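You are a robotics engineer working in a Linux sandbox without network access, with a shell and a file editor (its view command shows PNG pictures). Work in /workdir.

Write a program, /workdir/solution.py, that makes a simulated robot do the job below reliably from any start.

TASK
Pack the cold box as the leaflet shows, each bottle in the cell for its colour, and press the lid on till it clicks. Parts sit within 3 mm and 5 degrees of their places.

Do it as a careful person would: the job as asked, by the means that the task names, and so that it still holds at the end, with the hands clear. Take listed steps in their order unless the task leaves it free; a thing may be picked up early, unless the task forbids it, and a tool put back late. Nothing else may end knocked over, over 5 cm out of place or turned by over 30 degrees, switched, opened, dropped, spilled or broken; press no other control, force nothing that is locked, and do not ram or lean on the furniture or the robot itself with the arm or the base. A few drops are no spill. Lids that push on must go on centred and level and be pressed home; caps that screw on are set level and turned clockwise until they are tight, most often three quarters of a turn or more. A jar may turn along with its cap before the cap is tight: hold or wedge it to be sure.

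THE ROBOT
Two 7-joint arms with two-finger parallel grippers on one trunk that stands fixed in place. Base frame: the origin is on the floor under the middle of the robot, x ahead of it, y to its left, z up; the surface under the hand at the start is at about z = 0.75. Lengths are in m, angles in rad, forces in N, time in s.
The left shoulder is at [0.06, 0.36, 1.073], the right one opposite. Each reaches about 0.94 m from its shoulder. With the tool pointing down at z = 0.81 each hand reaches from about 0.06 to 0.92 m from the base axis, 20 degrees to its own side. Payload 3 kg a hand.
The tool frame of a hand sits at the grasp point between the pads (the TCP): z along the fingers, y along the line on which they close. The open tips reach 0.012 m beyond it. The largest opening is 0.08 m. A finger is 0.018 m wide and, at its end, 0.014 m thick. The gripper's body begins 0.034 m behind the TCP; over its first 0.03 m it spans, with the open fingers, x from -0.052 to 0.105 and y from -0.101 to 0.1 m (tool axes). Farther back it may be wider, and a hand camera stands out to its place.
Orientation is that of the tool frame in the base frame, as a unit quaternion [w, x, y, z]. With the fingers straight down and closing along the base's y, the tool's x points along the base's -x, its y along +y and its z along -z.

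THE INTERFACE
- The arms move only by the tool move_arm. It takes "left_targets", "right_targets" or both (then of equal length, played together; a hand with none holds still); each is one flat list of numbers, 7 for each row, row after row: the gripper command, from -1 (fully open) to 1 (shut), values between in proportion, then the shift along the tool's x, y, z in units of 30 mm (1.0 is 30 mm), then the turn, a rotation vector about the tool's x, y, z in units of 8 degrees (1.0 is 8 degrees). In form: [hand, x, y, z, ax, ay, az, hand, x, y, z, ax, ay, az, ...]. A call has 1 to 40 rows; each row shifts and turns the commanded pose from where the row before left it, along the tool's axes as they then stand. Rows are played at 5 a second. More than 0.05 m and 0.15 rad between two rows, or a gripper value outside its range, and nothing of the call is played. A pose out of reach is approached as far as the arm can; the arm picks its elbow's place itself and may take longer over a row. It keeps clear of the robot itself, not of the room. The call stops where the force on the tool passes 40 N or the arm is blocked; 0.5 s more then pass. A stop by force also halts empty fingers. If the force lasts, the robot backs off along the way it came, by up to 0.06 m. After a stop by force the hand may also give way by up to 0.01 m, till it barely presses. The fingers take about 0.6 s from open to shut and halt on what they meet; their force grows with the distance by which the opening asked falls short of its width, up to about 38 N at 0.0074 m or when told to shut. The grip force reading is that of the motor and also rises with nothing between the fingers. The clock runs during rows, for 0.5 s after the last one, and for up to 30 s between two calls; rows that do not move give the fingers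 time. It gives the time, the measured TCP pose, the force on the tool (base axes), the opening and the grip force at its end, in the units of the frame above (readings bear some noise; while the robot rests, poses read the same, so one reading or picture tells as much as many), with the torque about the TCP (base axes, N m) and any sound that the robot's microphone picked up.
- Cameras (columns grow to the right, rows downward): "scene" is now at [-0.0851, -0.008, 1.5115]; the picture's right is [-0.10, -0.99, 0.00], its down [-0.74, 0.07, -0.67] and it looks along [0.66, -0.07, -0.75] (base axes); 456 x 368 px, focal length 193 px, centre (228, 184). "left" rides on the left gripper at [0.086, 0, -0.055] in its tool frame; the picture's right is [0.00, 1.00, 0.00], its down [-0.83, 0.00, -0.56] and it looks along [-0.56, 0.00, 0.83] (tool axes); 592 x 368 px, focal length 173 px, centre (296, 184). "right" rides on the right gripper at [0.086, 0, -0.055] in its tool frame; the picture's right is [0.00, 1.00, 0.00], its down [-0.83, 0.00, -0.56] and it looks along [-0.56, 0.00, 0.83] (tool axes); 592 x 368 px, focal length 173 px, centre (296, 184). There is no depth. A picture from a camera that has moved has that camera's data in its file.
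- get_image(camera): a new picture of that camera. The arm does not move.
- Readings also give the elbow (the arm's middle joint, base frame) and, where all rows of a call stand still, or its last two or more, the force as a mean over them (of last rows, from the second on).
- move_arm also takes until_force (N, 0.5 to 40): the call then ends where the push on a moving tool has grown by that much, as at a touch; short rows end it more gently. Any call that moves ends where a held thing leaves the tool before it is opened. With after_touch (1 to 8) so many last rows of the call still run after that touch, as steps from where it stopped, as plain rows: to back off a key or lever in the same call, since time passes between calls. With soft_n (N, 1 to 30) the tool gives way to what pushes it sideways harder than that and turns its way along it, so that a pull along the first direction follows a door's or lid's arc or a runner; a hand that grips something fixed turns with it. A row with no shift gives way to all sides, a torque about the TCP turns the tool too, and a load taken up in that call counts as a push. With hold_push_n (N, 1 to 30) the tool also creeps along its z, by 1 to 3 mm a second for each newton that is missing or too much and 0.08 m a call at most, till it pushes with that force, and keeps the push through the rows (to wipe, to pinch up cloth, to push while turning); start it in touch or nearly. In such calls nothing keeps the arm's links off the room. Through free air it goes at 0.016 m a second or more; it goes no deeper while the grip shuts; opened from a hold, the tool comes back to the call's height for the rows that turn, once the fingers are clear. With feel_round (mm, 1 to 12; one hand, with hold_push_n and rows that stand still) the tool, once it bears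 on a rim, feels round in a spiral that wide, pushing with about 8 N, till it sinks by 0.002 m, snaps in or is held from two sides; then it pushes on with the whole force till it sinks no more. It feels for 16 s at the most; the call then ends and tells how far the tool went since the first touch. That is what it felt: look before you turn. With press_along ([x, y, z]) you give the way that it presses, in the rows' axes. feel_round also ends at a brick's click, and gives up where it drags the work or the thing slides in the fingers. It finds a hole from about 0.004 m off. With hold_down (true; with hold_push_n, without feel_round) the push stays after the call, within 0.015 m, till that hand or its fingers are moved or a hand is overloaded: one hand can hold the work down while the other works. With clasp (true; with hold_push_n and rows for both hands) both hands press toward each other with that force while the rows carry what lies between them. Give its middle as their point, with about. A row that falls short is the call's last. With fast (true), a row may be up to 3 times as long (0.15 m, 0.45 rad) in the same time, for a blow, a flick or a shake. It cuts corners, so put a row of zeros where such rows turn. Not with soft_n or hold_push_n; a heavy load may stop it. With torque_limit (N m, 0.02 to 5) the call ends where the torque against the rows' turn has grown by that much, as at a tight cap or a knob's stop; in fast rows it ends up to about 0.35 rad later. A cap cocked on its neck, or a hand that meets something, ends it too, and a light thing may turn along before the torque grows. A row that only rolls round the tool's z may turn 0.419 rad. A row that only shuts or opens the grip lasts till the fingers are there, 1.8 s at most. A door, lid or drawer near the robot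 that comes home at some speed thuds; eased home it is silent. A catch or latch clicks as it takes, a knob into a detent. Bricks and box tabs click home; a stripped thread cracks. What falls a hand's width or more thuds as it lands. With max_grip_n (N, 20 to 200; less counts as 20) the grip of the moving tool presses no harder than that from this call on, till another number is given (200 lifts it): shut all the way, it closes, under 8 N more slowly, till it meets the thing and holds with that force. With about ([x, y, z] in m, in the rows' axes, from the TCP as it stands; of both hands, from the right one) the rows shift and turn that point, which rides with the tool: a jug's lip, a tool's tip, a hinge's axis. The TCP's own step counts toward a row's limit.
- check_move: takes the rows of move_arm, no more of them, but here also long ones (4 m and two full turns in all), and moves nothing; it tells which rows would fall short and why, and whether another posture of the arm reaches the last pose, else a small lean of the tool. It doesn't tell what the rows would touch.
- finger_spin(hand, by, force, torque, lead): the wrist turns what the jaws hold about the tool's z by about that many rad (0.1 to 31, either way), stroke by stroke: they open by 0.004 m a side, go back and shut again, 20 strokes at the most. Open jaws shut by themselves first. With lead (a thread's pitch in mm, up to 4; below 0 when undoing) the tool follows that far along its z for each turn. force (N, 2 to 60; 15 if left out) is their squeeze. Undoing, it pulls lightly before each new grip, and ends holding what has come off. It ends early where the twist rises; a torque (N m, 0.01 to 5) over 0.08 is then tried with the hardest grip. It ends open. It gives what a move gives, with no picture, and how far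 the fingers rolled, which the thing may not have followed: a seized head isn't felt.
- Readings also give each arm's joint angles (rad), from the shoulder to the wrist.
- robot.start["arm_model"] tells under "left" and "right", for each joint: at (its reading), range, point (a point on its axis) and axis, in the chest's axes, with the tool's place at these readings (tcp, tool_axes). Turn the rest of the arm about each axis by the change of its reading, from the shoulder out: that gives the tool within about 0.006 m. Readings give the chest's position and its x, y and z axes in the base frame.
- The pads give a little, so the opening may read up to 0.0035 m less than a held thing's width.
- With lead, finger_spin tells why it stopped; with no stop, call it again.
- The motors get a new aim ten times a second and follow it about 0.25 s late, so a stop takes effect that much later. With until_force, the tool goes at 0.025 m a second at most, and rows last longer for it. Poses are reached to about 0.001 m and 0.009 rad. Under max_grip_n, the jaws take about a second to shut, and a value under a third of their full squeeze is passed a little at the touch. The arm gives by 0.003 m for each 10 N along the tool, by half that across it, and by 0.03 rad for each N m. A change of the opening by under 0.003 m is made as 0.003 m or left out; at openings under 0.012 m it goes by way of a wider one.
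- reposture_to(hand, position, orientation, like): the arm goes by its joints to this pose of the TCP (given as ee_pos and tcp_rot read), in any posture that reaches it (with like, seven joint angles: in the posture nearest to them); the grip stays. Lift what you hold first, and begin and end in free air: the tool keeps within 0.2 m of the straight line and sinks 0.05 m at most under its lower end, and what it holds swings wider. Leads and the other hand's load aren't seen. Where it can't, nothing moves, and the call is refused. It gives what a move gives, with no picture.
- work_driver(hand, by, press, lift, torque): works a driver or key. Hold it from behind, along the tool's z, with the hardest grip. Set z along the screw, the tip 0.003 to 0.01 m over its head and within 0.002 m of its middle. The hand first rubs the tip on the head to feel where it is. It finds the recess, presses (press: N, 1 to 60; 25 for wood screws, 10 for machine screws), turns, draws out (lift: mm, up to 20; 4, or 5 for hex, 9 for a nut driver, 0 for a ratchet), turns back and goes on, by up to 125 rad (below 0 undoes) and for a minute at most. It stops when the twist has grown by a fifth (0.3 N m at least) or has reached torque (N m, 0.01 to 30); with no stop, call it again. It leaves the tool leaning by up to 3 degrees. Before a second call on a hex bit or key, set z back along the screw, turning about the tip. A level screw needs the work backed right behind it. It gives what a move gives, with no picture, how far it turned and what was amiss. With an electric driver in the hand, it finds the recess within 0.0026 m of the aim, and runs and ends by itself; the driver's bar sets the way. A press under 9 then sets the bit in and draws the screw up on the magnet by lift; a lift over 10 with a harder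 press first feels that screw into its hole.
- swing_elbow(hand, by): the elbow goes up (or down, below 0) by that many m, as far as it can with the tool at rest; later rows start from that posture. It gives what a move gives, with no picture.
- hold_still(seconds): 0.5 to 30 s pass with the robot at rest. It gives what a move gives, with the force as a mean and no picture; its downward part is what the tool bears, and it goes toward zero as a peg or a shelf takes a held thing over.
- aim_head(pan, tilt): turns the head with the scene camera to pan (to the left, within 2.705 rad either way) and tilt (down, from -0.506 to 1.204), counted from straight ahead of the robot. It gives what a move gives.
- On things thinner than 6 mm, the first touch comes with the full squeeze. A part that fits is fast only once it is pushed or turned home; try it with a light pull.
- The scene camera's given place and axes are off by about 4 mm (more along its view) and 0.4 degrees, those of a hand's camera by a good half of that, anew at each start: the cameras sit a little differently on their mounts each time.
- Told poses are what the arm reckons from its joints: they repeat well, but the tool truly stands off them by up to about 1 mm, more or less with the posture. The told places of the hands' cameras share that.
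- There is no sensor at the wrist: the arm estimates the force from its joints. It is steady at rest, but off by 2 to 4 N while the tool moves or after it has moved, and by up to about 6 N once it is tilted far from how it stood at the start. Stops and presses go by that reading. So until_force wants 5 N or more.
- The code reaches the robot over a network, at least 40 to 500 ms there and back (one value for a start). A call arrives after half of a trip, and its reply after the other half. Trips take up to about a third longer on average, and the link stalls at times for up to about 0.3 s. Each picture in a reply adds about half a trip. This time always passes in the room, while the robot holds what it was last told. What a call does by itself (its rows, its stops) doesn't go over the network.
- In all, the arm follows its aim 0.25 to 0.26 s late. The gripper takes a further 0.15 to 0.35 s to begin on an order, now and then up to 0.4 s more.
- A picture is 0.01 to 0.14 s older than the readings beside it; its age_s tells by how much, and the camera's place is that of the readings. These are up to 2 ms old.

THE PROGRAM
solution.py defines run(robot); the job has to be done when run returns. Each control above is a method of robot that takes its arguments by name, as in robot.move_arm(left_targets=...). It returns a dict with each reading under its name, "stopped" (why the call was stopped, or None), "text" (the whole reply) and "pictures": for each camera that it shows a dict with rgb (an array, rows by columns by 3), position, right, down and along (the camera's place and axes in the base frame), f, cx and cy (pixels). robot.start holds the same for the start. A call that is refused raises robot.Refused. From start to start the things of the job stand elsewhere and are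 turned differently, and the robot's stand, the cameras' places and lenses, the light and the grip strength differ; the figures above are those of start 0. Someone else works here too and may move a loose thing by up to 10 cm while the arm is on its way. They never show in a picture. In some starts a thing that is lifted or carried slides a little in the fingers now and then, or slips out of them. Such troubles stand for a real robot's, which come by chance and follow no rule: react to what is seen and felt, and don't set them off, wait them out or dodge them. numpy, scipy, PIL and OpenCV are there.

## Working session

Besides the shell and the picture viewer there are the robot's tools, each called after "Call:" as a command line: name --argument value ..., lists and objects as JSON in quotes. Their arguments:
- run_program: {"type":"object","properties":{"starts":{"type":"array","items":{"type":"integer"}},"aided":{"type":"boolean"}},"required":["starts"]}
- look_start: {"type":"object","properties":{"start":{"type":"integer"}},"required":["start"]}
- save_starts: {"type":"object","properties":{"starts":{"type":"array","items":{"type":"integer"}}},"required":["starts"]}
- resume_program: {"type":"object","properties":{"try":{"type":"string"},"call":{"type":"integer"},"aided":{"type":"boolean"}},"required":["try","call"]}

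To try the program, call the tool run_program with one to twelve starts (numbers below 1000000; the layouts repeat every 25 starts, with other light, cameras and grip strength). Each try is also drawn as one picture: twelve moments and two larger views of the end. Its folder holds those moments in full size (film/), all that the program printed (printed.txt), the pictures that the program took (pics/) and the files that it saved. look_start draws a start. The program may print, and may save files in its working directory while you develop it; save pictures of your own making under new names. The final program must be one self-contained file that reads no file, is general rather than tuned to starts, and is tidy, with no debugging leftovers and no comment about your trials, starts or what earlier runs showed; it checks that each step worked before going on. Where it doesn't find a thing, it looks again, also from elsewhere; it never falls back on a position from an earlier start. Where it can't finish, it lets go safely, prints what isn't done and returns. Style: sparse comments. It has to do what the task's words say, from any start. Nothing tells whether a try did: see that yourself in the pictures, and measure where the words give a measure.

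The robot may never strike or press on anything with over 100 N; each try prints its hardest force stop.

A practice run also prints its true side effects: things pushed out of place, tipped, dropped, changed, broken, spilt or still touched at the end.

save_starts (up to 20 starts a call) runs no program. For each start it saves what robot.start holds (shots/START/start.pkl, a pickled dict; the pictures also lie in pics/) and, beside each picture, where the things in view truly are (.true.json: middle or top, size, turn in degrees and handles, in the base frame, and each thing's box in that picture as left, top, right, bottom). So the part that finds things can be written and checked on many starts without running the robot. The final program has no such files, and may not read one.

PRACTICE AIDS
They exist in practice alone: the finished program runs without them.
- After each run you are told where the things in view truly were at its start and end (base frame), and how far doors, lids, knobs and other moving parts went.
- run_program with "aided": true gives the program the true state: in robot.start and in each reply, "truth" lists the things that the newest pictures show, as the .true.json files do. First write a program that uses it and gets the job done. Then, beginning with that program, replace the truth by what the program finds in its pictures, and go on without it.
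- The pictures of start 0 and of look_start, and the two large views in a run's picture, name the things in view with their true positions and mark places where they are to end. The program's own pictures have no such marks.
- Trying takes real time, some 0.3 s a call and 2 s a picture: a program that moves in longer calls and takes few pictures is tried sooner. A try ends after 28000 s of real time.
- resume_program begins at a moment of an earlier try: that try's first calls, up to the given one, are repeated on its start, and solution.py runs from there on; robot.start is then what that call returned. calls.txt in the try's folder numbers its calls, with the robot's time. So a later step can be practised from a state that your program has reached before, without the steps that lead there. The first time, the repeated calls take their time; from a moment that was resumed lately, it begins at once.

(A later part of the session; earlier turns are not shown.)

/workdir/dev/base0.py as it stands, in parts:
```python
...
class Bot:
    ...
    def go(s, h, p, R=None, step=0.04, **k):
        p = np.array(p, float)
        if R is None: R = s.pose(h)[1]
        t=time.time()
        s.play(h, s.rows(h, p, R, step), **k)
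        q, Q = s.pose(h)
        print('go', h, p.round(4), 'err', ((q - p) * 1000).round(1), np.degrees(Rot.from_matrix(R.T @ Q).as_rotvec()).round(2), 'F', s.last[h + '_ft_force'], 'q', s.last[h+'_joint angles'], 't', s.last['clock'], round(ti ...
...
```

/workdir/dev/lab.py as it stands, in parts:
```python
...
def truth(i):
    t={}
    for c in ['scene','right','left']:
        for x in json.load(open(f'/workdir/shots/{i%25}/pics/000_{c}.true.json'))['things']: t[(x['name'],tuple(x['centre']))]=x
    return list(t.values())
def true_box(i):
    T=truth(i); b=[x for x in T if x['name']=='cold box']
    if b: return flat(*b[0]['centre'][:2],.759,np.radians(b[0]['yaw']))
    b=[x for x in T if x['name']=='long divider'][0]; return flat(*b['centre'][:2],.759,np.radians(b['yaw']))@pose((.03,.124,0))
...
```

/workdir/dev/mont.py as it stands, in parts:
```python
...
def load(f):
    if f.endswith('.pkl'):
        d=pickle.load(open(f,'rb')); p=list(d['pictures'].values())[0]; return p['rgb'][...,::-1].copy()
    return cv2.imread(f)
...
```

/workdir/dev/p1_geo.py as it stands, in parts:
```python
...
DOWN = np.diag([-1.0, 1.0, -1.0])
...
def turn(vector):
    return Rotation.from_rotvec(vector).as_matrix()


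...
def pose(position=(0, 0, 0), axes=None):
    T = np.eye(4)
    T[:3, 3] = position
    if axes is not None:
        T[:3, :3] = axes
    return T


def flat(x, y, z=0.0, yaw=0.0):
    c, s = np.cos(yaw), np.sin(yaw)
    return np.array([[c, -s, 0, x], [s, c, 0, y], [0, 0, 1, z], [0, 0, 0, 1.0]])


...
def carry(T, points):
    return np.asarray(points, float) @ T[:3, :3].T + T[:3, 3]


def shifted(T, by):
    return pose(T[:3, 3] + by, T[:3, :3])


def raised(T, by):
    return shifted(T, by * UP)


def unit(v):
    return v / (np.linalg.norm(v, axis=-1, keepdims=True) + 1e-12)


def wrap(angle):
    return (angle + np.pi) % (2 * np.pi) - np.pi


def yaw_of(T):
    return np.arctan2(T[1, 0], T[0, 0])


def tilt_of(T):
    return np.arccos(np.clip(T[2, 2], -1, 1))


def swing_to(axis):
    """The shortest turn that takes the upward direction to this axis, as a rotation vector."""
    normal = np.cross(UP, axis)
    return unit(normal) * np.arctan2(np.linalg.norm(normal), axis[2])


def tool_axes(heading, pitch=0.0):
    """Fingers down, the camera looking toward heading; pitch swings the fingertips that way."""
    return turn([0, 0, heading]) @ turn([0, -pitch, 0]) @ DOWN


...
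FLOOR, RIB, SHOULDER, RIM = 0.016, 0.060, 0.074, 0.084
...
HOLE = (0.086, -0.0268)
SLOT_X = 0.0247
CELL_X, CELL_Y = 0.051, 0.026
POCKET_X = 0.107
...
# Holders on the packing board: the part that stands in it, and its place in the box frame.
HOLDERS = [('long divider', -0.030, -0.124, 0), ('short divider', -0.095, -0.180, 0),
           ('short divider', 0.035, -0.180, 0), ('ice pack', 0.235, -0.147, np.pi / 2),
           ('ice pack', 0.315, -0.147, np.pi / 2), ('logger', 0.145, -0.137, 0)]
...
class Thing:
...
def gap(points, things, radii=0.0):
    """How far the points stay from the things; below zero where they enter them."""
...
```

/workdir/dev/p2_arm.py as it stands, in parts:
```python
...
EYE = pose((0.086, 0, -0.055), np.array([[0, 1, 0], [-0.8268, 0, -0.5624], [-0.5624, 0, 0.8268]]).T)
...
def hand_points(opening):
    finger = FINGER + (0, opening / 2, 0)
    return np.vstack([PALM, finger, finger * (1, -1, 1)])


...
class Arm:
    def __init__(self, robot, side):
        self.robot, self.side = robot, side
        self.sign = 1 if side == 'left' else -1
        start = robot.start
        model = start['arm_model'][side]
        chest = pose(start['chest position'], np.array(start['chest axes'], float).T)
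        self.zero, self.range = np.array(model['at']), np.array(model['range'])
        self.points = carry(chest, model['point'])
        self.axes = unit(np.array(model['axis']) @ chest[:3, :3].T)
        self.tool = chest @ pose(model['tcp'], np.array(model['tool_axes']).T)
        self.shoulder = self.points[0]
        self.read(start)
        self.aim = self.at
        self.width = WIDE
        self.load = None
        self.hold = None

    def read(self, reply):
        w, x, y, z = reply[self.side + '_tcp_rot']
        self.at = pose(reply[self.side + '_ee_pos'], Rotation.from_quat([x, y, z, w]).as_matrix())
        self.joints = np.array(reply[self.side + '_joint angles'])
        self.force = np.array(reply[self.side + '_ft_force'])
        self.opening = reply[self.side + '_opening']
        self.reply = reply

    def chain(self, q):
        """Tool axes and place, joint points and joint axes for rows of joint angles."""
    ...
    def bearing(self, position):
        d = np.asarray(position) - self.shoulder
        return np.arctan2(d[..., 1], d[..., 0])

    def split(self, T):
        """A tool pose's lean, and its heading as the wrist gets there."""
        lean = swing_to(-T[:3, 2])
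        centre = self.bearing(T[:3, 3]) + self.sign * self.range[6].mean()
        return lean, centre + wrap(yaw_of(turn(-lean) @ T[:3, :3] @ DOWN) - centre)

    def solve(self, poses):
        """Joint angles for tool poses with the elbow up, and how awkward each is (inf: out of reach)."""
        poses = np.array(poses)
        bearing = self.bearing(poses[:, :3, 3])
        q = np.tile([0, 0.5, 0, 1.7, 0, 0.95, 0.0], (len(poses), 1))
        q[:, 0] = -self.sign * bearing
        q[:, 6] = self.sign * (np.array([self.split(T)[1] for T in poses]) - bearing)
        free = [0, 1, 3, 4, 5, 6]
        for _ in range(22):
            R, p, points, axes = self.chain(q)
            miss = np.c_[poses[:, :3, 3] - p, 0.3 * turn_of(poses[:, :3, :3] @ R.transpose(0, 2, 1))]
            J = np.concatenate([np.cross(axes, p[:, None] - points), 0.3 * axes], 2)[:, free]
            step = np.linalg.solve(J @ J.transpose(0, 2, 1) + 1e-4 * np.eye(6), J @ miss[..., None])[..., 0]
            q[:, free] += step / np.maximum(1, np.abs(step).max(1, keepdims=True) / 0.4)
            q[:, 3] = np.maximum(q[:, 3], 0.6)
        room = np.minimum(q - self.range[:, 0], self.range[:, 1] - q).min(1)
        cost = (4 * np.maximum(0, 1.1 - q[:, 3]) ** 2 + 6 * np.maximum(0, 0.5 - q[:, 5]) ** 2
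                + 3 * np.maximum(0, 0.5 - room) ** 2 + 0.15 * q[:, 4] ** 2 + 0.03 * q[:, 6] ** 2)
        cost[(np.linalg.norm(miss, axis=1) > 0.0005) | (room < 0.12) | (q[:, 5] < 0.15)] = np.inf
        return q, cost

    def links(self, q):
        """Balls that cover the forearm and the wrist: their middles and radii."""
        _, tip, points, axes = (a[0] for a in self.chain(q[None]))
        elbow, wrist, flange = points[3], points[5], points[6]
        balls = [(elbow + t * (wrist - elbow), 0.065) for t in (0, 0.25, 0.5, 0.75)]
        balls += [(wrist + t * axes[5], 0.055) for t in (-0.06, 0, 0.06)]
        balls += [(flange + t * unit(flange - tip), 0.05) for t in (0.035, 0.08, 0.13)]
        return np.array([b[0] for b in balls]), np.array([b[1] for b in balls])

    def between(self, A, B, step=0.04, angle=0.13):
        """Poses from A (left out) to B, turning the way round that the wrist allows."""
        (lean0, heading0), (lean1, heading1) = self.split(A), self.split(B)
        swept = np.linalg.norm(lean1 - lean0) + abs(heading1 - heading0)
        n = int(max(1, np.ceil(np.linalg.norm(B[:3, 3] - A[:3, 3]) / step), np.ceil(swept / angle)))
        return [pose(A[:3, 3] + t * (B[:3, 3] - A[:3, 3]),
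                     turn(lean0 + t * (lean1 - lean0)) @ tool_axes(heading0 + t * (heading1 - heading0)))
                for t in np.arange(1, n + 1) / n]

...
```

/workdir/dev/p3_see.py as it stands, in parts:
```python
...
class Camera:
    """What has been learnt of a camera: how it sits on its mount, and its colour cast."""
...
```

```bash
cd /workdir; cat dev/meas.py | sed -n 60,90p; cat dev/mont.py; cat dev/base0.py; cat dev/e3.py; ls runs/*; python -c "
import pickle
s=pickle.load(open('shots/0/start.pkl','rb'))
for k,v in s.items():
    if k not in('pictures','text','arm_model'): print(k,v)
print(s['arm_model']['left'])
"
```

```text
            idx,t,q,nn=idx[ok],t[ok],q[ok],nn[ok]; d,st=measure(p,q,nn,r)
            w=np.clip((st-3)/15,0,1)/(1+(d/(.3*r))**2)/.5**2
            J=np.zeros((len(q),len(x)))
            for j in list(range(nk))+list(range(nk+6+6*i,nk+12+6*i)):
                y=x.copy(); y[j]+=1e-6; S2,_,c2,R2=geo(y,i); J[:,j]=((pr(p,c2,R2,pts(S2))[0]-q)*nn).sum(1)/1e-6
            J[:,nk:nk+6]=J[:,nk+6+6*i:nk+12+6*i]
            H+=J.T@(J*w[:,None]); gv+=J.T@(w*d); res.append(np.abs(d[st>10]))
        x+=np.linalg.solve(H,gv)
    sd=np.sqrt(np.diag(np.linalg.inv(H)))
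    if verbose:
        print('med res',np.median(np.concatenate(res)).round(3),'; '.join('%s %.2f(%.2f)'%(k,x[j]*1e3,sd[j]*1e3) for j,k in enumerate(keys)))
        print('cam',(x[nk:nk+6]*1e3).round(2),(sd[nk:nk+6]*1e3).round(2),'per-pic rms',(x[nk+6:].reshape(-1,6).std(0)*1e3).round(2))
    ims=[]
    for i in show or []:
        im=cv2.resize(P[i]['rgb'][...,::-1],None,fx=4,fy=4,interpolation=cv2.INTER_CUBIC)
        for a in vis[i]: cv2.circle(im,(int(a[0]*4),int(a[1]*4)),1,(0,0,255),-1)
        lo=np.maximum(vis[i].min(0)*4-40,0).astype(int); hi=(vis[i].max(0)*4+40).astype(int)
        ims.append(im[lo[1]:hi[1],lo[0]:hi[0]][::-1,::-1])
    d=dict(D); d.update(zip(keys,x)); return d,x[nk:nk+6],ims,x[nk+6:].reshape(-1,6)
def tile(ims,f,W=1800):
    rows=[[]]
    for i in ims:
        if i.shape[1]>W: i=cv2.resize(i,None,fx=W/i.shape[1],fy=W/i.shape[1],interpolation=cv2.INTER_AREA)
        if sum(j.shape[1] for j in rows[-1])+i.shape[1]>W: rows.append([])
        rows[-1].append(i)
    out=[]
    for r in rows:
        h=max(i.shape[0] for i in r); a=np.hstack([cv2.copyMakeBorder(np.ascontiguousarray(i),0,h-i.shape[0],0,0,0) for i in r]); out.append(cv2.copyMakeBorder(a,0,0,0,W-a.shape[1],0))
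    cv2.imwrite(f,np.vstack(out))
import sys,pickle,cv2,numpy as np,glob
def load(f):
    if f.endswith('.pkl'):
        d=pickle.load(open(f,'rb')); p=list(d['pictures'].values())[0]; return p['rgb'][...,::-1].copy()
    return cv2.imread(f)
out,s,cols,flip=sys.argv[1],float(sys.argv[2]),int(sys.argv[3]),int(sys.argv[4])
ims=[load(f) for f in sys.argv[5:]]
if flip: ims=[i[::-1,::-1] for i in ims]
ims=[cv2.resize(i,None,fx=s,fy=s,interpolation=cv2.INTER_CUBIC if s>1 else cv2.INTER_AREA) for i in ims]
H=max(i.shape[0] for i in ims);W=max(i.shape[1] for i in ims)
ims=[cv2.copyMakeBorder(i,0,H-i.shape[0],0,W-i.shape[1],0) for i in ims]
while len(ims)%cols: ims.append(ims[0]*0)
cv2.imwrite(out,np.vstack([np.hstack(ims[i:i+cols]) for i in range(0,len(ims),cols)]))
import numpy as np, cv2, pickle, time
from scipy.spatial.transform import Rotation as Rot

def qmat(q):
    return Rot.from_quat([q[1], q[2], q[3], q[0]]).as_matrix()
def rz(a):
    return Rot.from_rotvec([0, 0, a]).as_matrix()
def ry(a):
    return Rot.from_rotvec([0, a, 0]).as_matrix()
def rx(a):
    return Rot.from_rotvec([a, 0, 0]).as_matrix()
DOWN = np.diag([-1., 1, -1])
def tool(heading, pitch=0.0):
    return rz(heading) @ ry(-pitch) @ DOWN

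class Bot:
    def __init__(s, robot):
        s.r = robot; s.last = robot.start; s.g = {'left': -1., 'right': -1.}; s.n = 0
    def pose(s, h):
        return np.array(s.last[h + '_ee_pos']), qmat(s.last[h + '_tcp_rot'])
    def rows(s, h, p1, R1, step=0.04, ang=0.13):
        p, R = s.pose(h)
        rv = Rot.from_matrix(R.T @ R1).as_rotvec()
        n = int(max(1, np.ceil(np.linalg.norm(p1 - p) / step), np.ceil(np.linalg.norm(rv) / ang)))
        out = []; d = (p1 - p) / n; dR = Rot.from_rotvec(rv / n).as_matrix()
        for i in range(n):
            out.append([s.g[h], *(R.T @ d / 0.03), *(rv / n / np.radians(8))]); R = R @ dR
        return out
    def play(s, h, rows, **k):
        for i in range(0, len(rows), 40):
            s.last = s.r.move_arm(**{h + '_targets': [float(x) for r in rows[i:i + 40] for x in r]}, **k)
            if s.last['stopped']: print('STOP', s.last['stopped']); break
        return s.last
    def go(s, h, p, R=None, step=0.04, **k):
        p = np.array(p, float)
        if R is None: R = s.pose(h)[1]
        t=time.time()
        s.play(h, s.rows(h, p, R, step), **k)
        q, Q = s.pose(h)
        print('go', h, p.round(4), 'err', ((q - p) * 1000).round(1), np.degrees(Rot.from_matrix(R.T @ Q).as_rotvec()).round(2), 'F', s.last[h + '_ft_force'], 'q', s.last[h+'_joint angles'], 't', s.last['clock'], round(time.time()-t,1))
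    def grip(s, h, w, **k):
        s.g[h] = float(np.clip(1 - 2 * w / 0.08, -1, 1))
        s.play(h, [[s.g[h], 0, 0, 0, 0, 0, 0]] * 3, **k)
        print('grip', h, w, s.last[h + '_opening'], s.last[h + '_finger_force'])
    def snap(s, c, name):
        r = s.r.get_image(camera=c); s.n += 1
        pickle.dump({k: v for k, v in r.items()}, open('%02d_%s.pkl' % (s.n, name), 'wb'))
        return r
    def look(s, h, target, dist, heading, pitch, name):
        R = tool(heading, pitch)
        al = R @ np.array([-0.5624, 0, 0.8268])
        p = np.array(target) - al * dist - R @ np.array([0.086, 0, -0.055])
        s.go(h, p, R)
        return s.snap(h, name)
def run(robot):
    b = Bot(robot); h='left'
    C = list(b.pose(h))
    def to(p, R, n=None, tag='', tail=0, **k):
        rv = Rot.from_matrix(C[1].T @ R).as_rotvec()
        n = n or int(max(1, np.ceil(np.linalg.norm(p - C[0]) / .04), np.ceil(np.linalg.norm(rv) / .13)))
        out = []; d = (p - C[0]) / n; dR = Rot.from_rotvec(rv / n).as_matrix(); Q = C[1]
        for i in range(n):
            out.append([-1, *(Q.T @ d / 0.03), *(rv / n / np.radians(8))]); Q = Q @ dR
        out += [[-1,0,0,0,0,0,0]]*tail
        b.play(h, out, **k); C[0] = p.copy(); C[1] = R.copy()
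        q, Q = b.pose(h)
        if tag: print(tag, ((q - p0) * 1000).round(1), 'err', ((q - p) * 1000).round(1), np.degrees(Rot.from_matrix(Q @ R.T).as_rotvec()).round(2), b.last[h+'_joint angles'], b.last[h+'_ft_force'])
    p0 = np.array([0.645, 0.15, 0.93]); R0 = tool(1.57)
    to(p0, R0, tag='arrive')
    to(p0, R0, tag='still', tail=5)
    for ax in range(3):
        for s in (1, -1):
            d = np.zeros(3); d[ax] = s * 0.005
            to(p0 + d, R0); to(p0, R0, tag='from %d %d' % (ax, s))
    for ax in range(2):
        for s in (1, -1):
            d = np.zeros(3); d[ax] = s * 0.0015
            to(p0 + d, R0); to(p0, R0, tag='from1.5 %d %d' % (ax, s))
    for i in range(1, 9): to(p0 + [0, 0.0003 * i, 0], R0, tag='y%d' % i)
    for i in range(7, -1, -1): to(p0 + [0, 0.0003 * i, 0], R0, tag='y%d' % i)
    for i in range(1, 7): to(p0 + [0.0003 * i, 0, 0], R0, tag='x%d' % i)
    to(p0, R0)
    for i in range(1, 7): to(p0, rz(0.003 * i) @ R0, tag='yaw%d' % i)
    to(p0, R0)
    for i in range(1, 7): to(p0 + [0, 0.0003 * i, -0.003 * i], R0, tag='down%d' % i)
    to(p0, R0)
    for i in range(1, 5): to(p0 + [0, 0.0003 * i, -0.005 * i], R0, n=10, tag='slow%d' % i)
    to(p0, R0)
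    for i in range(1, 5): to(p0 + [0, 0.0003 * i, -0.005 * i], R0, n=2, tag='uf%d' % i, until_force=8)
runs/003_start10:
01_leaf.pkl
02_leaf.pkl
03_leafc.pkl
04_leafc.pkl
05_leafc.pkl
06_leafc.pkl
07_leafc.pkl
08_leafc.pkl
09_box.pkl
10_box.pkl
11_box.pkl
12_box.pkl
13_box.pkl
14_div.pkl
15_div.pkl
16_log.pkl
17_lid.pkl
calls.txt
film
film.png
pics
printed.txt
solution.py

runs/004_start10:
01_hand.pkl
02_hand.pkl
03_hand.pkl
04_hand.pkl
05_shut.pkl
06_half.pkl
07_v.pkl
08_v.pkl
09_v.pkl
10_v.pkl
11_v.pkl
12_v.pkl
13_v.pkl
14_v.pkl
15_v.pkl
16_v.pkl
17_v.pkl
18_v.pkl
19_v.pkl
20_v.pkl
21_v.pkl
22_v.pkl
23_v.pkl
24_v.pkl
25_v.pkl
26_v.pkl
27_v.pkl
28_v.pkl
calls.txt
film
film.png
pics
printed.txt
solution.py

runs/005_start10:
calls.txt
film
film.png
pics
printed.txt
solution.py
stopped None
clock 0.0
left_ee_pos [0.5178, 0.2681, 1.0568]
left_tcp_rot [0.0, 0.0, 1.0, 0.0]
left_ft_force [0.0, 0.0, 0.0]
left_torque [0.0, 0.0, 0.0]
left_opening 0.0799
left_finger_force 0.1
left_joint angles [0.101, -0.225, 0.093, 2.358, 0.024, 1.009, 0.18]
left_elbow [0.0691, 0.351, 1.399]
right_ee_pos [0.5893, -0.2309, 1.0341]
right_tcp_rot [0.0, 0.001, 1.0, 0.0]
right_ft_force [0.0, 0.0, 0.0]
right_torque [0.0, 0.0, 0.0]
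right_opening 0.0799
right_finger_force 0.0
right_joint angles [0.159, 0.03, 0.08, 2.133, -0.002, 0.981, 0.243]
right_elbow [0.1503, -0.3391, 1.3859]
chest position [0.0001, -0.0, 1.0729]
chest axes [[1.0, 0.0002, 0.0], [-0.0002, 1.0, 0.0], [0.0, 0.0, 1.0]]
head pan, tilt [-0.101, 0.843]
{'at': [0.10123, -0.22427, 0.09338, 2.35742, 0.02443, 1.0081, 0.17925], 'range': [[-2.86234, 2.86234], [-1.72788, 1.72788], [-2.86234, 2.86234], [0.10472, 3.03687], [-2.86234, 2.86234], [-0.57596, 3.12414], [-3.64774, 2.07694]], 'point': [[0.06, 0.36, 0.0], [0.06, 0.36, 0.0], [-0.0099, 0.3671, 0.3081], [0.069, 0.3514, 0.3264], [0.4314, 0.2837, 0.1911], [0.4314, 0.2837, 0.1911], [0.518, 0.268, 0.0841]], 'axis': [[0.0, 0.0, -1.0], [0.101, 0.9949, 0.0], [0.2213, -0.0225, -0.9749], [0.191, 0.9814, 0.0207], [-0.8321, 0.1506, 0.5338], [0.1782, 0.984, 0.0001], [0.0003, -0.0001, 1.0]], 'slides': [False, False, False, False, False, False, False], 'tcp': [0.518, 0.268, -0.0159], 'tool_axes': [[-1.0, -0.0001, 0.0003], [-0.0001, 1.0, 0.0001], [-0.0003, 0.0001, -1.0]]}
```

View /workdir/start0/pics/000_scene.png

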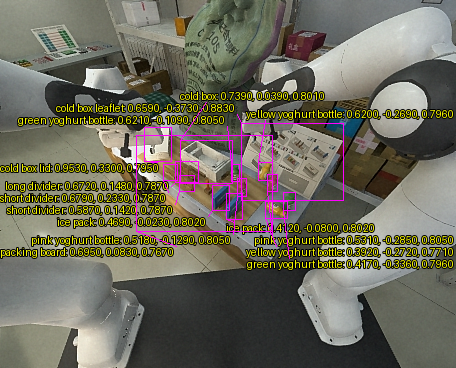

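```bash
cd /workdir/dev; cat > t0.py <<'E'
from lab import *
for i in range(15):
    B=true_box(i); print(i,'box',B[:2,3].round(3),round(np.degrees(yaw_of(B))), 'sh L',carry(inv(B),[.06,.36,1])[:2].round(2),'R',carry(inv(B),[.06,-.36,1])[:2].round(2))
    s=''
    for x in truth(i):
        if 'bottle' in x['name'] or 'lid' in x['name']:
            c=carry(inv(B),x['centre'])*1000
            s+=' %s(%d,%d,%d|y%d t%s)'%(x['name'][0] if 'bottle' in x['name'] else 'LID',*c,np.degrees(wrap(np.radians(x['yaw'])-yaw_of(B))),x.get('tilt',0))
    print('   ',s)
print(truth(0)[0])
E
python t0.py; python mont.py /workdir/v/a.png 1 2 1 ../runs/003_start10/{02_leaf,10_box,14_div,17_lid}.pkl
```

```text
0 box [0.739 0.039] -135 sh L [ 0.25 -0.71] R [ 0.76 -0.2 ]
     p(376,82,46|y-179 t0) y(465,-25,12|y88 t90) g(188,21,46|y132 t0) y(301,133,37|y2 t43) g(492,37,37|y165 t0) p(275,-37,46|y0 t0) LID(-357,-54,36|y139 t0)
1 box [0.545 0.45 ] -90 sh L [ 0.09 -0.49] R [ 0.81 -0.49]
     p(441,57,37|y-81 t0) y(278,23,46|y91 t0) g(252,-52,46|y5 t0) y(199,40,46|y0 t0) g(350,40,46|y0 t0) p(388,-126,46|y-171 t0) LID(-332,-76,36|y-176 t0)
2 box [0.81  0.039] -135 sh L [ 0.3  -0.76] R [ 0.81 -0.25]
     p(270,68,46|y-147 t0) y(282,-34,46|y2 t0) g(373,-195,46|y-55 t0) y(185,78,46|y171 t0) g(370,72,46|y0 t0) p(200,-62,46|y173 t0) LID(-306,-88,36|y40 t0)
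3 box [0.739 0.039] -135 sh L [ 0.25 -0.71] R [ 0.76 -0.2 ]
     p(274,131,36|y91 t46) y(387,-80,46|y76 t0) g(200,-37,46|y0 t0) y(200,55,46|y126 t0) g(479,45,37|y-166 t0) p(386,-166,46|y18 t0) LID(-350,-70,36|y167 t0)
4 box [0.495 0.5  ] -90 sh L [ 0.14 -0.44] R [ 0.86 -0.44]
     p(264,73,46|y145 t0) y(456,-40,12|y-91 t90) g(452,-98,12|y91 t90) y(200,40,46|y0 t0) g(458,48,12|y89 t90) p(374,-206,46|y-175 t0) LID(-316,-47,36|y-99 t0)
5 box [0.739 0.11 ] -135 sh L [ 0.3  -0.66] R [ 0.81 -0.15]
     p(275,41,46|y0 t0) y(387,-22,46|y-36 t0) g(146,-204,46|y-179 t0) y(236,135,37|y6 t42) g(422,77,37|y6 t0) p(275,-36,46|y0 t0) LID(-317,-4,36|y11 t0)
6 box [ 0.774 -0.067] -135 sh L [ 0.2  -0.81] R [ 0.71 -0.3 ]
     p(275,41,46|y0 t0) y(379,-69,46|y-98 t0) g(178,-47,46|y-55 t0) y(199,41,46|y0 t0) g(238,143,34|y2 t51) p(277,-26,46|y117 t0) LID(-270,-62,36|y90 t0)
7 box [ 0.739 -0.032] -135 sh L [ 0.2  -0.76] R [ 0.71 -0.25]
     p(263,84,46|y-103 t0) y(94,-120,46|y168 t0) g(184,-57,46|y106 t0) y(482,88,37|y-18 t0) g(337,65,46|y32 t0) p(167,-195,46|y-179 t0) LID(-336,-65,36|y114 t0)
8 box [0.739 0.039] -135 sh L [ 0.25 -0.71] R [ 0.76 -0.2 ]
     p(364,60,46|y150 t0) y(467,-55,12|y89 t90) g(287,-57,46|y-160 t0) y(204,129,35|y104 t49) g(441,46,37|y-10 t0) p(294,29,46|y-73 t0) LID(-318,-85,36|y140 t0)
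9 box [0.739 0.039] -135 sh L [ 0.25 -0.71] R [ 0.76 -0.2 ]
     p(275,40,46|y0 t0) y(467,-72,12|y89 t90) g(385,-152,46|y-143 t0) y(199,41,46|y0 t0) g(425,60,37|y54 t0) p(243,-44,46|y101 t0) LID(-310,-94,36|y-24 t0)
10 box [0.645 0.15 ] -90 sh L [-0.21 -0.58] R [ 0.51 -0.59]
     p(275,41,46|y0 t0) y(469,-190,12|y-89 t90) g(200,-37,46|y0 t0) y(200,41,46|y0 t0) g(480,55,37|y132 t0) p(359,16,46|y-89 t0) LID(-308,-6,36|y-166 t0)
11 box [0.774 0.004] -135 sh L [ 0.25 -0.76] R [ 0.76 -0.25]
     p(296,57,46|y-37 t0) y(388,-188,46|y117 t0) g(214,-31,46|y101 t0) y(200,41,46|y0 t0) g(423,81,37|y65 t0) p(277,-16,46|y-95 t0) LID(-318,-62,36|y-158 t0)
12 box [0.739 0.11 ] -135 sh L [ 0.3  -0.66] R [ 0.81 -0.15]
     p(273,78,46|y137 t0) y(375,-54,46|y72 t0) g(267,-34,46|y108 t0) y(190,53,46|y147 t0) g(367,50,46|y31 t0) p(371,-174,46|y-81 t0) LID(-309,-69,36|y101 t0)
13 box [ 0.774 -0.067] -135 sh L [ 0.2  -0.81] R [ 0.71 -0.3 ]
     p(275,41,46|y0 t0) y(384,-43,46|y167 t0) g(178,-65,46|y-166 t0) y(182,69,46|y47 t0) g(380,140,30|y154 t61) p(255,-34,46|y-22 t0) LID(-305,-142,36|y179 t0)
14 box [ 0.774 -0.067] -135 sh L [ 0.2  -0.81] R [ 0.71 -0.3 ]
     p(275,41,46|y0 t0) y(463,-80,12|y90 t90) g(185,-40,46|y36 t0) y(178,48,46|y2 t0) g(379,48,46|y-86 t0) p(318,-55,46|y-99 t0) LID(-295,-49,36|y122 t0)
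{'name': 'long divider', 'centre': [0.672, 0.148, 0.787], 'size': [0.166, 0.003, 0.056], 'yaw': -135.0, 'tilt': 0, 'foot_top_z': [0.759, 0.815], 'box': [206, 163, 272, 218]}
```

View /workdir/v/a.png

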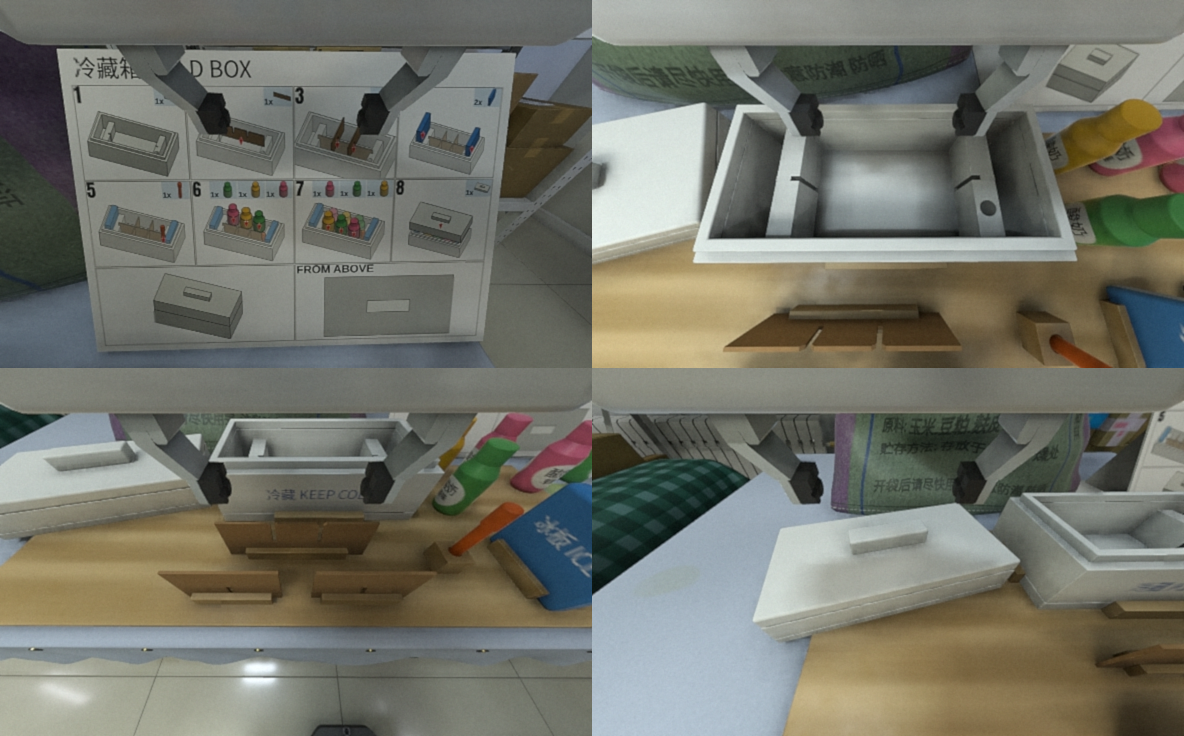

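```bash
cd /workdir/dev; python - <<'E'
import re
s=open('p2_arm.py').read()
s=s.replace("""        self.shoulder = self.points[0]
""","""        self.shoulder = self.points[0]
        self.camera = Camera(side)
""")
old=s[s.index("    def links(self, q):"):s.index("    def between(")]
new='''    def links(self, q):
        """Balls that cover the forearm and the wrist, for rows of joint angles: middles and radii."""
        _, tip, points, axes = self.chain(q)
        elbow, wrist, flange = points[:, 3], points[:, 5], points[:, 6]
        balls = [(elbow + t * (wrist - elbow), 0.065) for t in (0, 0.25, 0.5, 0.75)]
        balls += [(wrist + t * axes[:, 5], 0.055) for t in (-0.06, 0, 0.06)]
        balls += [(flange + t * unit(flange - tip), 0.05) for t in (0.035, 0.08, 0.13)]
        return np.vstack([b[0] for b in balls]), np.repeat([b[1] for b in balls], len(q))

'''
s=s.replace(old,new)
s=s.replace("""        for _ in range(22):
""","""        for _ in range(16):
""")
s=s.replace("""        q[:, 6] = self.sign * (np.array([self.split(T)[1] for T in poses]) - bearing)""","""        q[:, 6] = self.sign * (self.split(poses)[1] - bearing)""")
old=s[s.index("    def split(self, T):"):s.index("    def solve(")]
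new='''    def split(self, T):
        """The lean of tool poses, and their heading as the wrist gets there."""
        lean = swing_to(-T[..., :3, 2])
        centre = self.bearing(T[..., :3, 3]) + self.sign * self.range[6].mean()
        return lean, centre + wrap(yaw_of(turn(-lean) @ T[..., :3, :3] @ DOWN) - centre)

'''
s=s.replace(old,new)
open('p2_arm.py','w').write(s)
s=open('p1_geo.py').read()
s=s.replace("return np.arctan2(T[1, 0], T[0, 0])","return np.arctan2(T[..., 1, 0], T[..., 0, 0])")
s=s.replace("return unit(normal) * np.arctan2(np.linalg.norm(normal), axis[2])","return unit(normal) * np.arctan2(np.linalg.norm(normal, axis=-1, keepdims=True), axis[..., 2:])")
open('p1_geo.py','w').write(s)
E
cat > p4_move.py <<'E'
# ---------------------------------------------------------------- getting about

SIGHT = np.arccos(EYE[2, 2])


def clearance(poses, points, things):
    return gap(np.vstack([carry(T, points) for T in poses]), things)


def arm_clearance(arm, poses, things):
    """How far the forearm and wrist stay from the things; -1 where a pose is out of reach."""
    q, cost = arm.solve(poses)
    if not np.isfinite(cost).all():
        return -1
    middles, radii = arm.links(q)
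    return gap(middles, things, radii)


def find_route(arm, start, goal, points, things):
    """Stops that lead the hand, given as points with its load, clear of the things to the goal."""
    margin = min(0.02, clearance([start, goal], points, things) - 0.001)
    arm_margin = min(0.02, arm_clearance(arm, [goal], things) - 0.001)
    begun = arm_clearance(arm, [start], things)
    if begun > -1:
        arm_margin = min(arm_margin, begun - 0.001)

    def drawn_in(T, by):
        out = (T[:3, 3] - arm.shoulder) * (1, 1, 0)
        return shifted(T, -unit(out) * np.clip(np.linalg.norm(out) - 0.4, 0, by))

    top = max(start[2, 3], goal[2, 3])
    routes = [[goal]]
    for back, lift in itertools.product((0, 0.08, 0.2), (0, 0.03, 0.07, 0.12, 0.2)):
        a, b = (raised(T, top + lift - T[2, 3]) for T in (start, goal))
        routes.append([a, drawn_in(a, back), drawn_in(b, back), b, goal])
    for route in routes:
        stops = [b for a, b in zip([start] + route, route) if not np.allclose(a, b, atol=1e-3)] or [goal]
        poses = [T for a, b in zip([start] + stops, stops) for T in arm.between(a, b, 0.025)]
        if clearance(poses, points, things) >= margin and arm_clearance(arm, poses[:1:-2] or [goal],
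                                                                        things) >= arm_margin:
            return stops
    return None


def viewpoints(arm, target, distance, heading, slant):
    """Tool poses whose camera sees the target about so, the best first. Slant is counted from above."""
    poses, costs = [], []
    for aside, steeper, farther, under in itertools.product(
            (0, 0.3, -0.3, 0.6, -0.6, 1.0, -1.0, 1.5, -1.5), (0, 0.2, -0.2, -0.45), (1, 1.2, 1.5), (0, 0.2, 0.4)):
        angle = slant - steeper
        sight = turn([0, 0, heading + aside]) @ (np.sin(angle), 0, -np.cos(angle))
        pitch = angle - SIGHT + under
        axes = tool_axes(heading + aside, pitch)
        poses.append(pose(target - distance * farther * sight - axes @ EYE[:3, 3], axes))
        costs.append((aside / 0.6) ** 2 + (steeper / 0.3) ** 2 + ((farther - 1) / 0.25) ** 2 + (pitch / 0.5) ** 2
                     + (under / 0.6) ** 2)
    costs = np.array(costs) + arm.solve(poses)[1]
    return [poses[k] for k in np.argsort(costs) if np.isfinite(costs[k])]


# ---------------------------------------------------------------- choosing grips

class Grips:
    """How a kind of part may be taken: its width there, and the TCP's offsets and heights with their costs."""

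    def __init__(self, width, offsets, heights, leans, spins=2, drops=(0,), gape=0.007):
        self.width, self.drops, self.gape = width, drops, gape
        self.spins = [flat(0, 0, 0, 2 * np.pi * k / spins) for k in range(spins)]
        self.styles = [(pose((side * x, 0, z), tool_axes(0, np.radians(way * lean))),
                        x_cost + z_cost + (lean / 35) ** 2)
                       for x, x_cost in offsets for side in ((1, -1) if x else (1,)) for z, z_cost in heights
                       for lean in leans for way in ((1, -1) if lean else (1,))]


GRIPS = {
    'long divider': Grips(0.003, [(0, 0), (0.045, 0.5), (0.062, 1.0)], [(0.0535, 0), (0.056, 0.3), (0.059, 1.0)],
                          (0, 8, 16, 24), drops=(0, 0.005, 0.01)),
    'short divider': Grips(0.003, [(0.018, 0), (0.027, 0.1)], [(0.051, 0), (0.055, 0.3), (0.058, 0.9)],
                           (0, 10, 20, 30), drops=(0, 0.005, 0.01)),
    'ice pack': Grips(0.020, [(0, 0), (0.018, 0.4), (0.03, 1.0)], [(0.0795, 0), (0.082, 0.2)],
                      (0, 10, 20, 30, 40), drops=(0, 0.003, 0.006)),
    'logger': Grips(0.0146, [(0, 0), (0.003, 0.1)], [(0.082, 0), (0.085, 0.2)], (0, 12, 24, 36), 24,
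                    drops=(0, 0.004, 0.008)),
    'bottle': Grips(0.0294, [(0, 0)], [(0.0865, 0)], (0, 12, 24, 36, 45, 54, 63), 24, drops=(0, 0.004), gape=0.009),
    'lid': Grips(0.0252, [(0, 0), (0.015, 0.3), (0.028, 1.0)], [(0.0655, 0), (0.068, 0.2)], (0, 10, 20, 30, 40, 48),
                 gape=0.011),
}
LET_GO = 0.0035


class Plan:
    """One carry: the arm, the tool's pose on the part, the part's spin at the pick, and where it is to go."""

    def __init__(self, thing, arm, style, spin, target, drop, cost):
        self.thing, self.arm, self.style, self.spin = thing, arm, style, spin
        self.target, self.drop, self.cost = target, drop, cost

    def grasp(self):
        return self.thing.at @ self.spin @ self.style


def plan_carry(thing, targets, arms, things, limit=np.inf):
    """The easiest way to take the thing to one of the targets, given as (pose, cost); or None."""
    grips = GRIPS[thing.kind]
    others = [t for t in things if t is not thing]
    wide, narrow = hand_points(grips.width + 2 * grips.gape), hand_points(grips.width + 2 * LET_GO)
    styles = np.array([s for s, _ in grips.styles])
    spins = np.array(grips.spins)
    places = np.array([T @ spin for T, _ in targets for spin in spins])
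    place_costs = np.repeat([c for _, c in targets], len(spins))

    def reach(arm, poses):
        costs = np.full(poses.shape[:2], np.inf)
        upright = poses[..., 2, 2] < -0.4
        if upright.any():
            costs[upright] = arm.solve(poses[upright])[1]
        return costs

    def easiest(arm, poses, costs, points, among, least, drops):
        best = (np.inf, None, 0)
        for k in np.argsort(costs):
            if costs[k] >= best[0]:
                break
            for drop in drops:
                T = raised(poses[k], drop)
                room = clearance([T], points, among)
                if room > least:
                    room = min(room, clearance([raised(T, h) for h in (0.012, 0.03, 0.06)], points, among))
                cost = costs[k] + 70 * drop + 100 * max(0, 0.006 - room)
                if room > least and cost < best[0] and arm_clearance(arm, [T, raised(T, 0.09)], among) > 0.012:
                    best = (cost, k, drop)
        return best

    picks, puts = (thing.at @ spins)[None] @ styles[:, None], places[None] @ styles[:, None]
    options = []
    for arm in arms:
        pick_costs = reach(arm, picks)
        usable = np.isfinite(pick_costs).any(1)
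        put_costs = np.full(puts.shape[:2], np.inf)
        put_costs[usable] = reach(arm, puts[usable]) + place_costs
        options += [(cost + pick_costs[i].min() + put_costs[i].min(), i, arm, pick_costs[i], put_costs[i])
                    for i, (_, cost) in enumerate(grips.styles)]
    plan = None
    for bound, i, arm, pick_costs, put_costs in sorted(options, key=lambda o: o[0]):
        if bound >= limit:
            break
        pick_cost, j, _ = easiest(arm, picks[i], pick_costs, wide, things, 0.002, (0,))
        if j is not None:
            put_cost, k, drop = easiest(arm, puts[i], put_costs, narrow, others, 0.0012, grips.drops)
            cost = grips.styles[i][1] + pick_cost + put_cost
            if cost < limit:
                plan, limit = Plan(thing, arm, styles[i], spins[j], places[k], drop, cost), cost
    return plan


E
cat >> lab.py <<'E'

class FakeRobot:
    def __init__(s,i): s.start=pickle.load(open(f'/workdir/shots/{i}/start.pkl','rb'))
def true_things(i,T=None,B=None):
    B=true_box(i) if B is None else B; out=[Thing('box',B),Thing('board',B),Thing('backdrop',B)]
    for x in (T or truth(i)):
        n=x['name']; c=np.array(x['centre']); y=np.radians(x['yaw']); t=np.radians(x.get('tilt',0))
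        if 'bottle' in n:
            R=np.eye(3)
            if t>.1:
                d=yaw_of(B)+np.pi/2
                R=turn([0,0,d])@turn([0,t,0])
            out.append(Thing('bottle',pose(c-R[:,2]*.046,R),n.split()[0]))
        elif 'lid' in n: out.append(Thing('lid',flat(c[0],c[1],c[2]-.036,y)))
        elif 'leaflet' in n: out.append(Thing('leaflet',flat(c[0],c[1],.75,yaw_of(B))))
    for n,x,y,yaw in HOLDERS: out.append(Thing(n,B@flat(x,y,0,yaw)))
    return out
E
cat > t1.py <<'E'
from lab import *
def desc(p,B):
    if p is None: return 'NONE'
    lean=np.degrees(np.arctan2(p.style[0,2],-p.style[2,2]))
    return '%s x%d z%.0f l%.0f d%.0f c%.1f'%(p.arm.side[0],p.style[0,3]*1e3,p.style[2,3]*1e3,lean,p.drop*1e3,p.cost)
for i in map(int,sys.argv[1:]):
    r=FakeRobot(i); arms=[Arm(r,'left'),Arm(r,'right')]; W=true_things(i); B=W[0].at; t0=time.time(); out=[]
    jobs=[('long divider',flat(0,0,FLOOR)),('short divider',flat(-SLOT_X,0,FLOOR,np.pi/2)),('short divider',flat(SLOT_X,0,FLOOR,np.pi/2)),('ice pack',flat(-POCKET_X,0,FLOOR,np.pi/2)),('ice pack',flat(POCKET_X,0,FLOOR,np.pi/2)),('logger',flat(*HOLE,FLOOR))]
    jobs+=[(c+' bottle',flat(x*CELL_X,y*CELL_Y,FLOOR)) for y,row in((1,('pink','yellow','green')),(-1,('yellow','green','pink'))) for x,c in zip((-1,0,1),row)]+[('lid',flat(0,0,SHOULDER))]
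    for n,T in jobs:
        c=[t for t in W if t.name==n and not t.packed]
        ps=[p for p in (plan_carry(t,[(B@T,0)],arms,W) for t in c) if p]
        p=min(ps,key=lambda p:p.cost) if ps else None
        t=p.thing if p else c[0]
        out.append(n[:5]+('*%d'%np.degrees(tilt_of(t.at)) if tilt_of(t.at)>.1 else '')+':'+desc(p,B)); t.at=B@T; t.packed=True
    print(i,'%.0fs'%(time.time()-t0),' | '.join(out))
E
python t1.py 0 1 2 4 5 6 7 10 13
```

```text
0 4s long :l x0 z54 l0 d0 c0.3 | short:l x-18 z51 l0 d0 c0.0 | short:l x18 z51 l0 d0 c0.0 | ice p:l x0 z80 l0 d6 c0.7 | ice p:l x0 z80 l0 d6 c0.5 | logge:r x3 z85 l0 d0 c0.4 | pink :l x0 z86 l12 d0 c0.1 | yello*42:r x0 z86 l24 d0 c1.0 | green:r x0 z86 l0 d0 c0.0 | yello*89:NONE | green:l x0 z86 l0 d0 c0.1 | pink :l x0 z86 l0 d0 c0.0 | lid:l x15 z68 l-30 d0 c2.2
1 5s long :l x0 z54 l0 d0 c0.9 | short:l x18 z51 l-10 d0 c0.4 | short:NONE | ice p:l x0 z80 l-10 d6 c0.7 | ice p:l x0 z80 l-10 d6 c0.8 | logge:l x0 z85 l-12 d0 c0.8 | pink :l x0 z86 l0 d0 c0.0 | yello:l x0 z86 l0 d0 c0.0 | green:l x0 z86 l0 d0 c0.0 | yello:l x0 z86 l0 d0 c0.0 | green:l x0 z86 l0 d0 c0.0 | pink :l x0 z86 l0 d0 c0.0 | lid:l x0 z68 l0 d0 c0.3
2 4s long :r x-45 z56 l8 d0 c1.2 | short:l x-18 z51 l10 d0 c0.2 | short:l x-27 z51 l0 d0 c0.2 | ice p:l x-18 z82 l20 d6 c2.1 | ice p:l x0 z80 l0 d6 c0.5 | logge:r x3 z85 l0 d0 c0.4 | pink :l x0 z86 l24 d0 c0.6 | yello:l x0 z86 l12 d0 c0.8 | green:r x0 z86 l12 d0 c0.2 | yello:l x0 z86 l24 d0 c0.5 | green:l x0 z86 l0 d0 c0.2 | pink :l x0 z86 l0 d0 c0.0 | lid:NONETraceback (most recent call last):
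  File "/workdir/dev/t1.py", line 7, in <module>
    r=FakeRobot(i); arms=[Arm(r,'left'),Arm(r,'right')]; W=true_things(i); B=W[0].at; t0=time.time(); out=[]
                                                           ~~~~~~~~~~~^^^
  File "/workdir/dev/lab.py", line 29, in true_things
    n=x['name']; c=np.array(x['centre']); y=np.radians(x['yaw']); t=np.radians(x.get('tilt',0))
                                                       ~^^^^^^^
KeyError: 'yaw'
```

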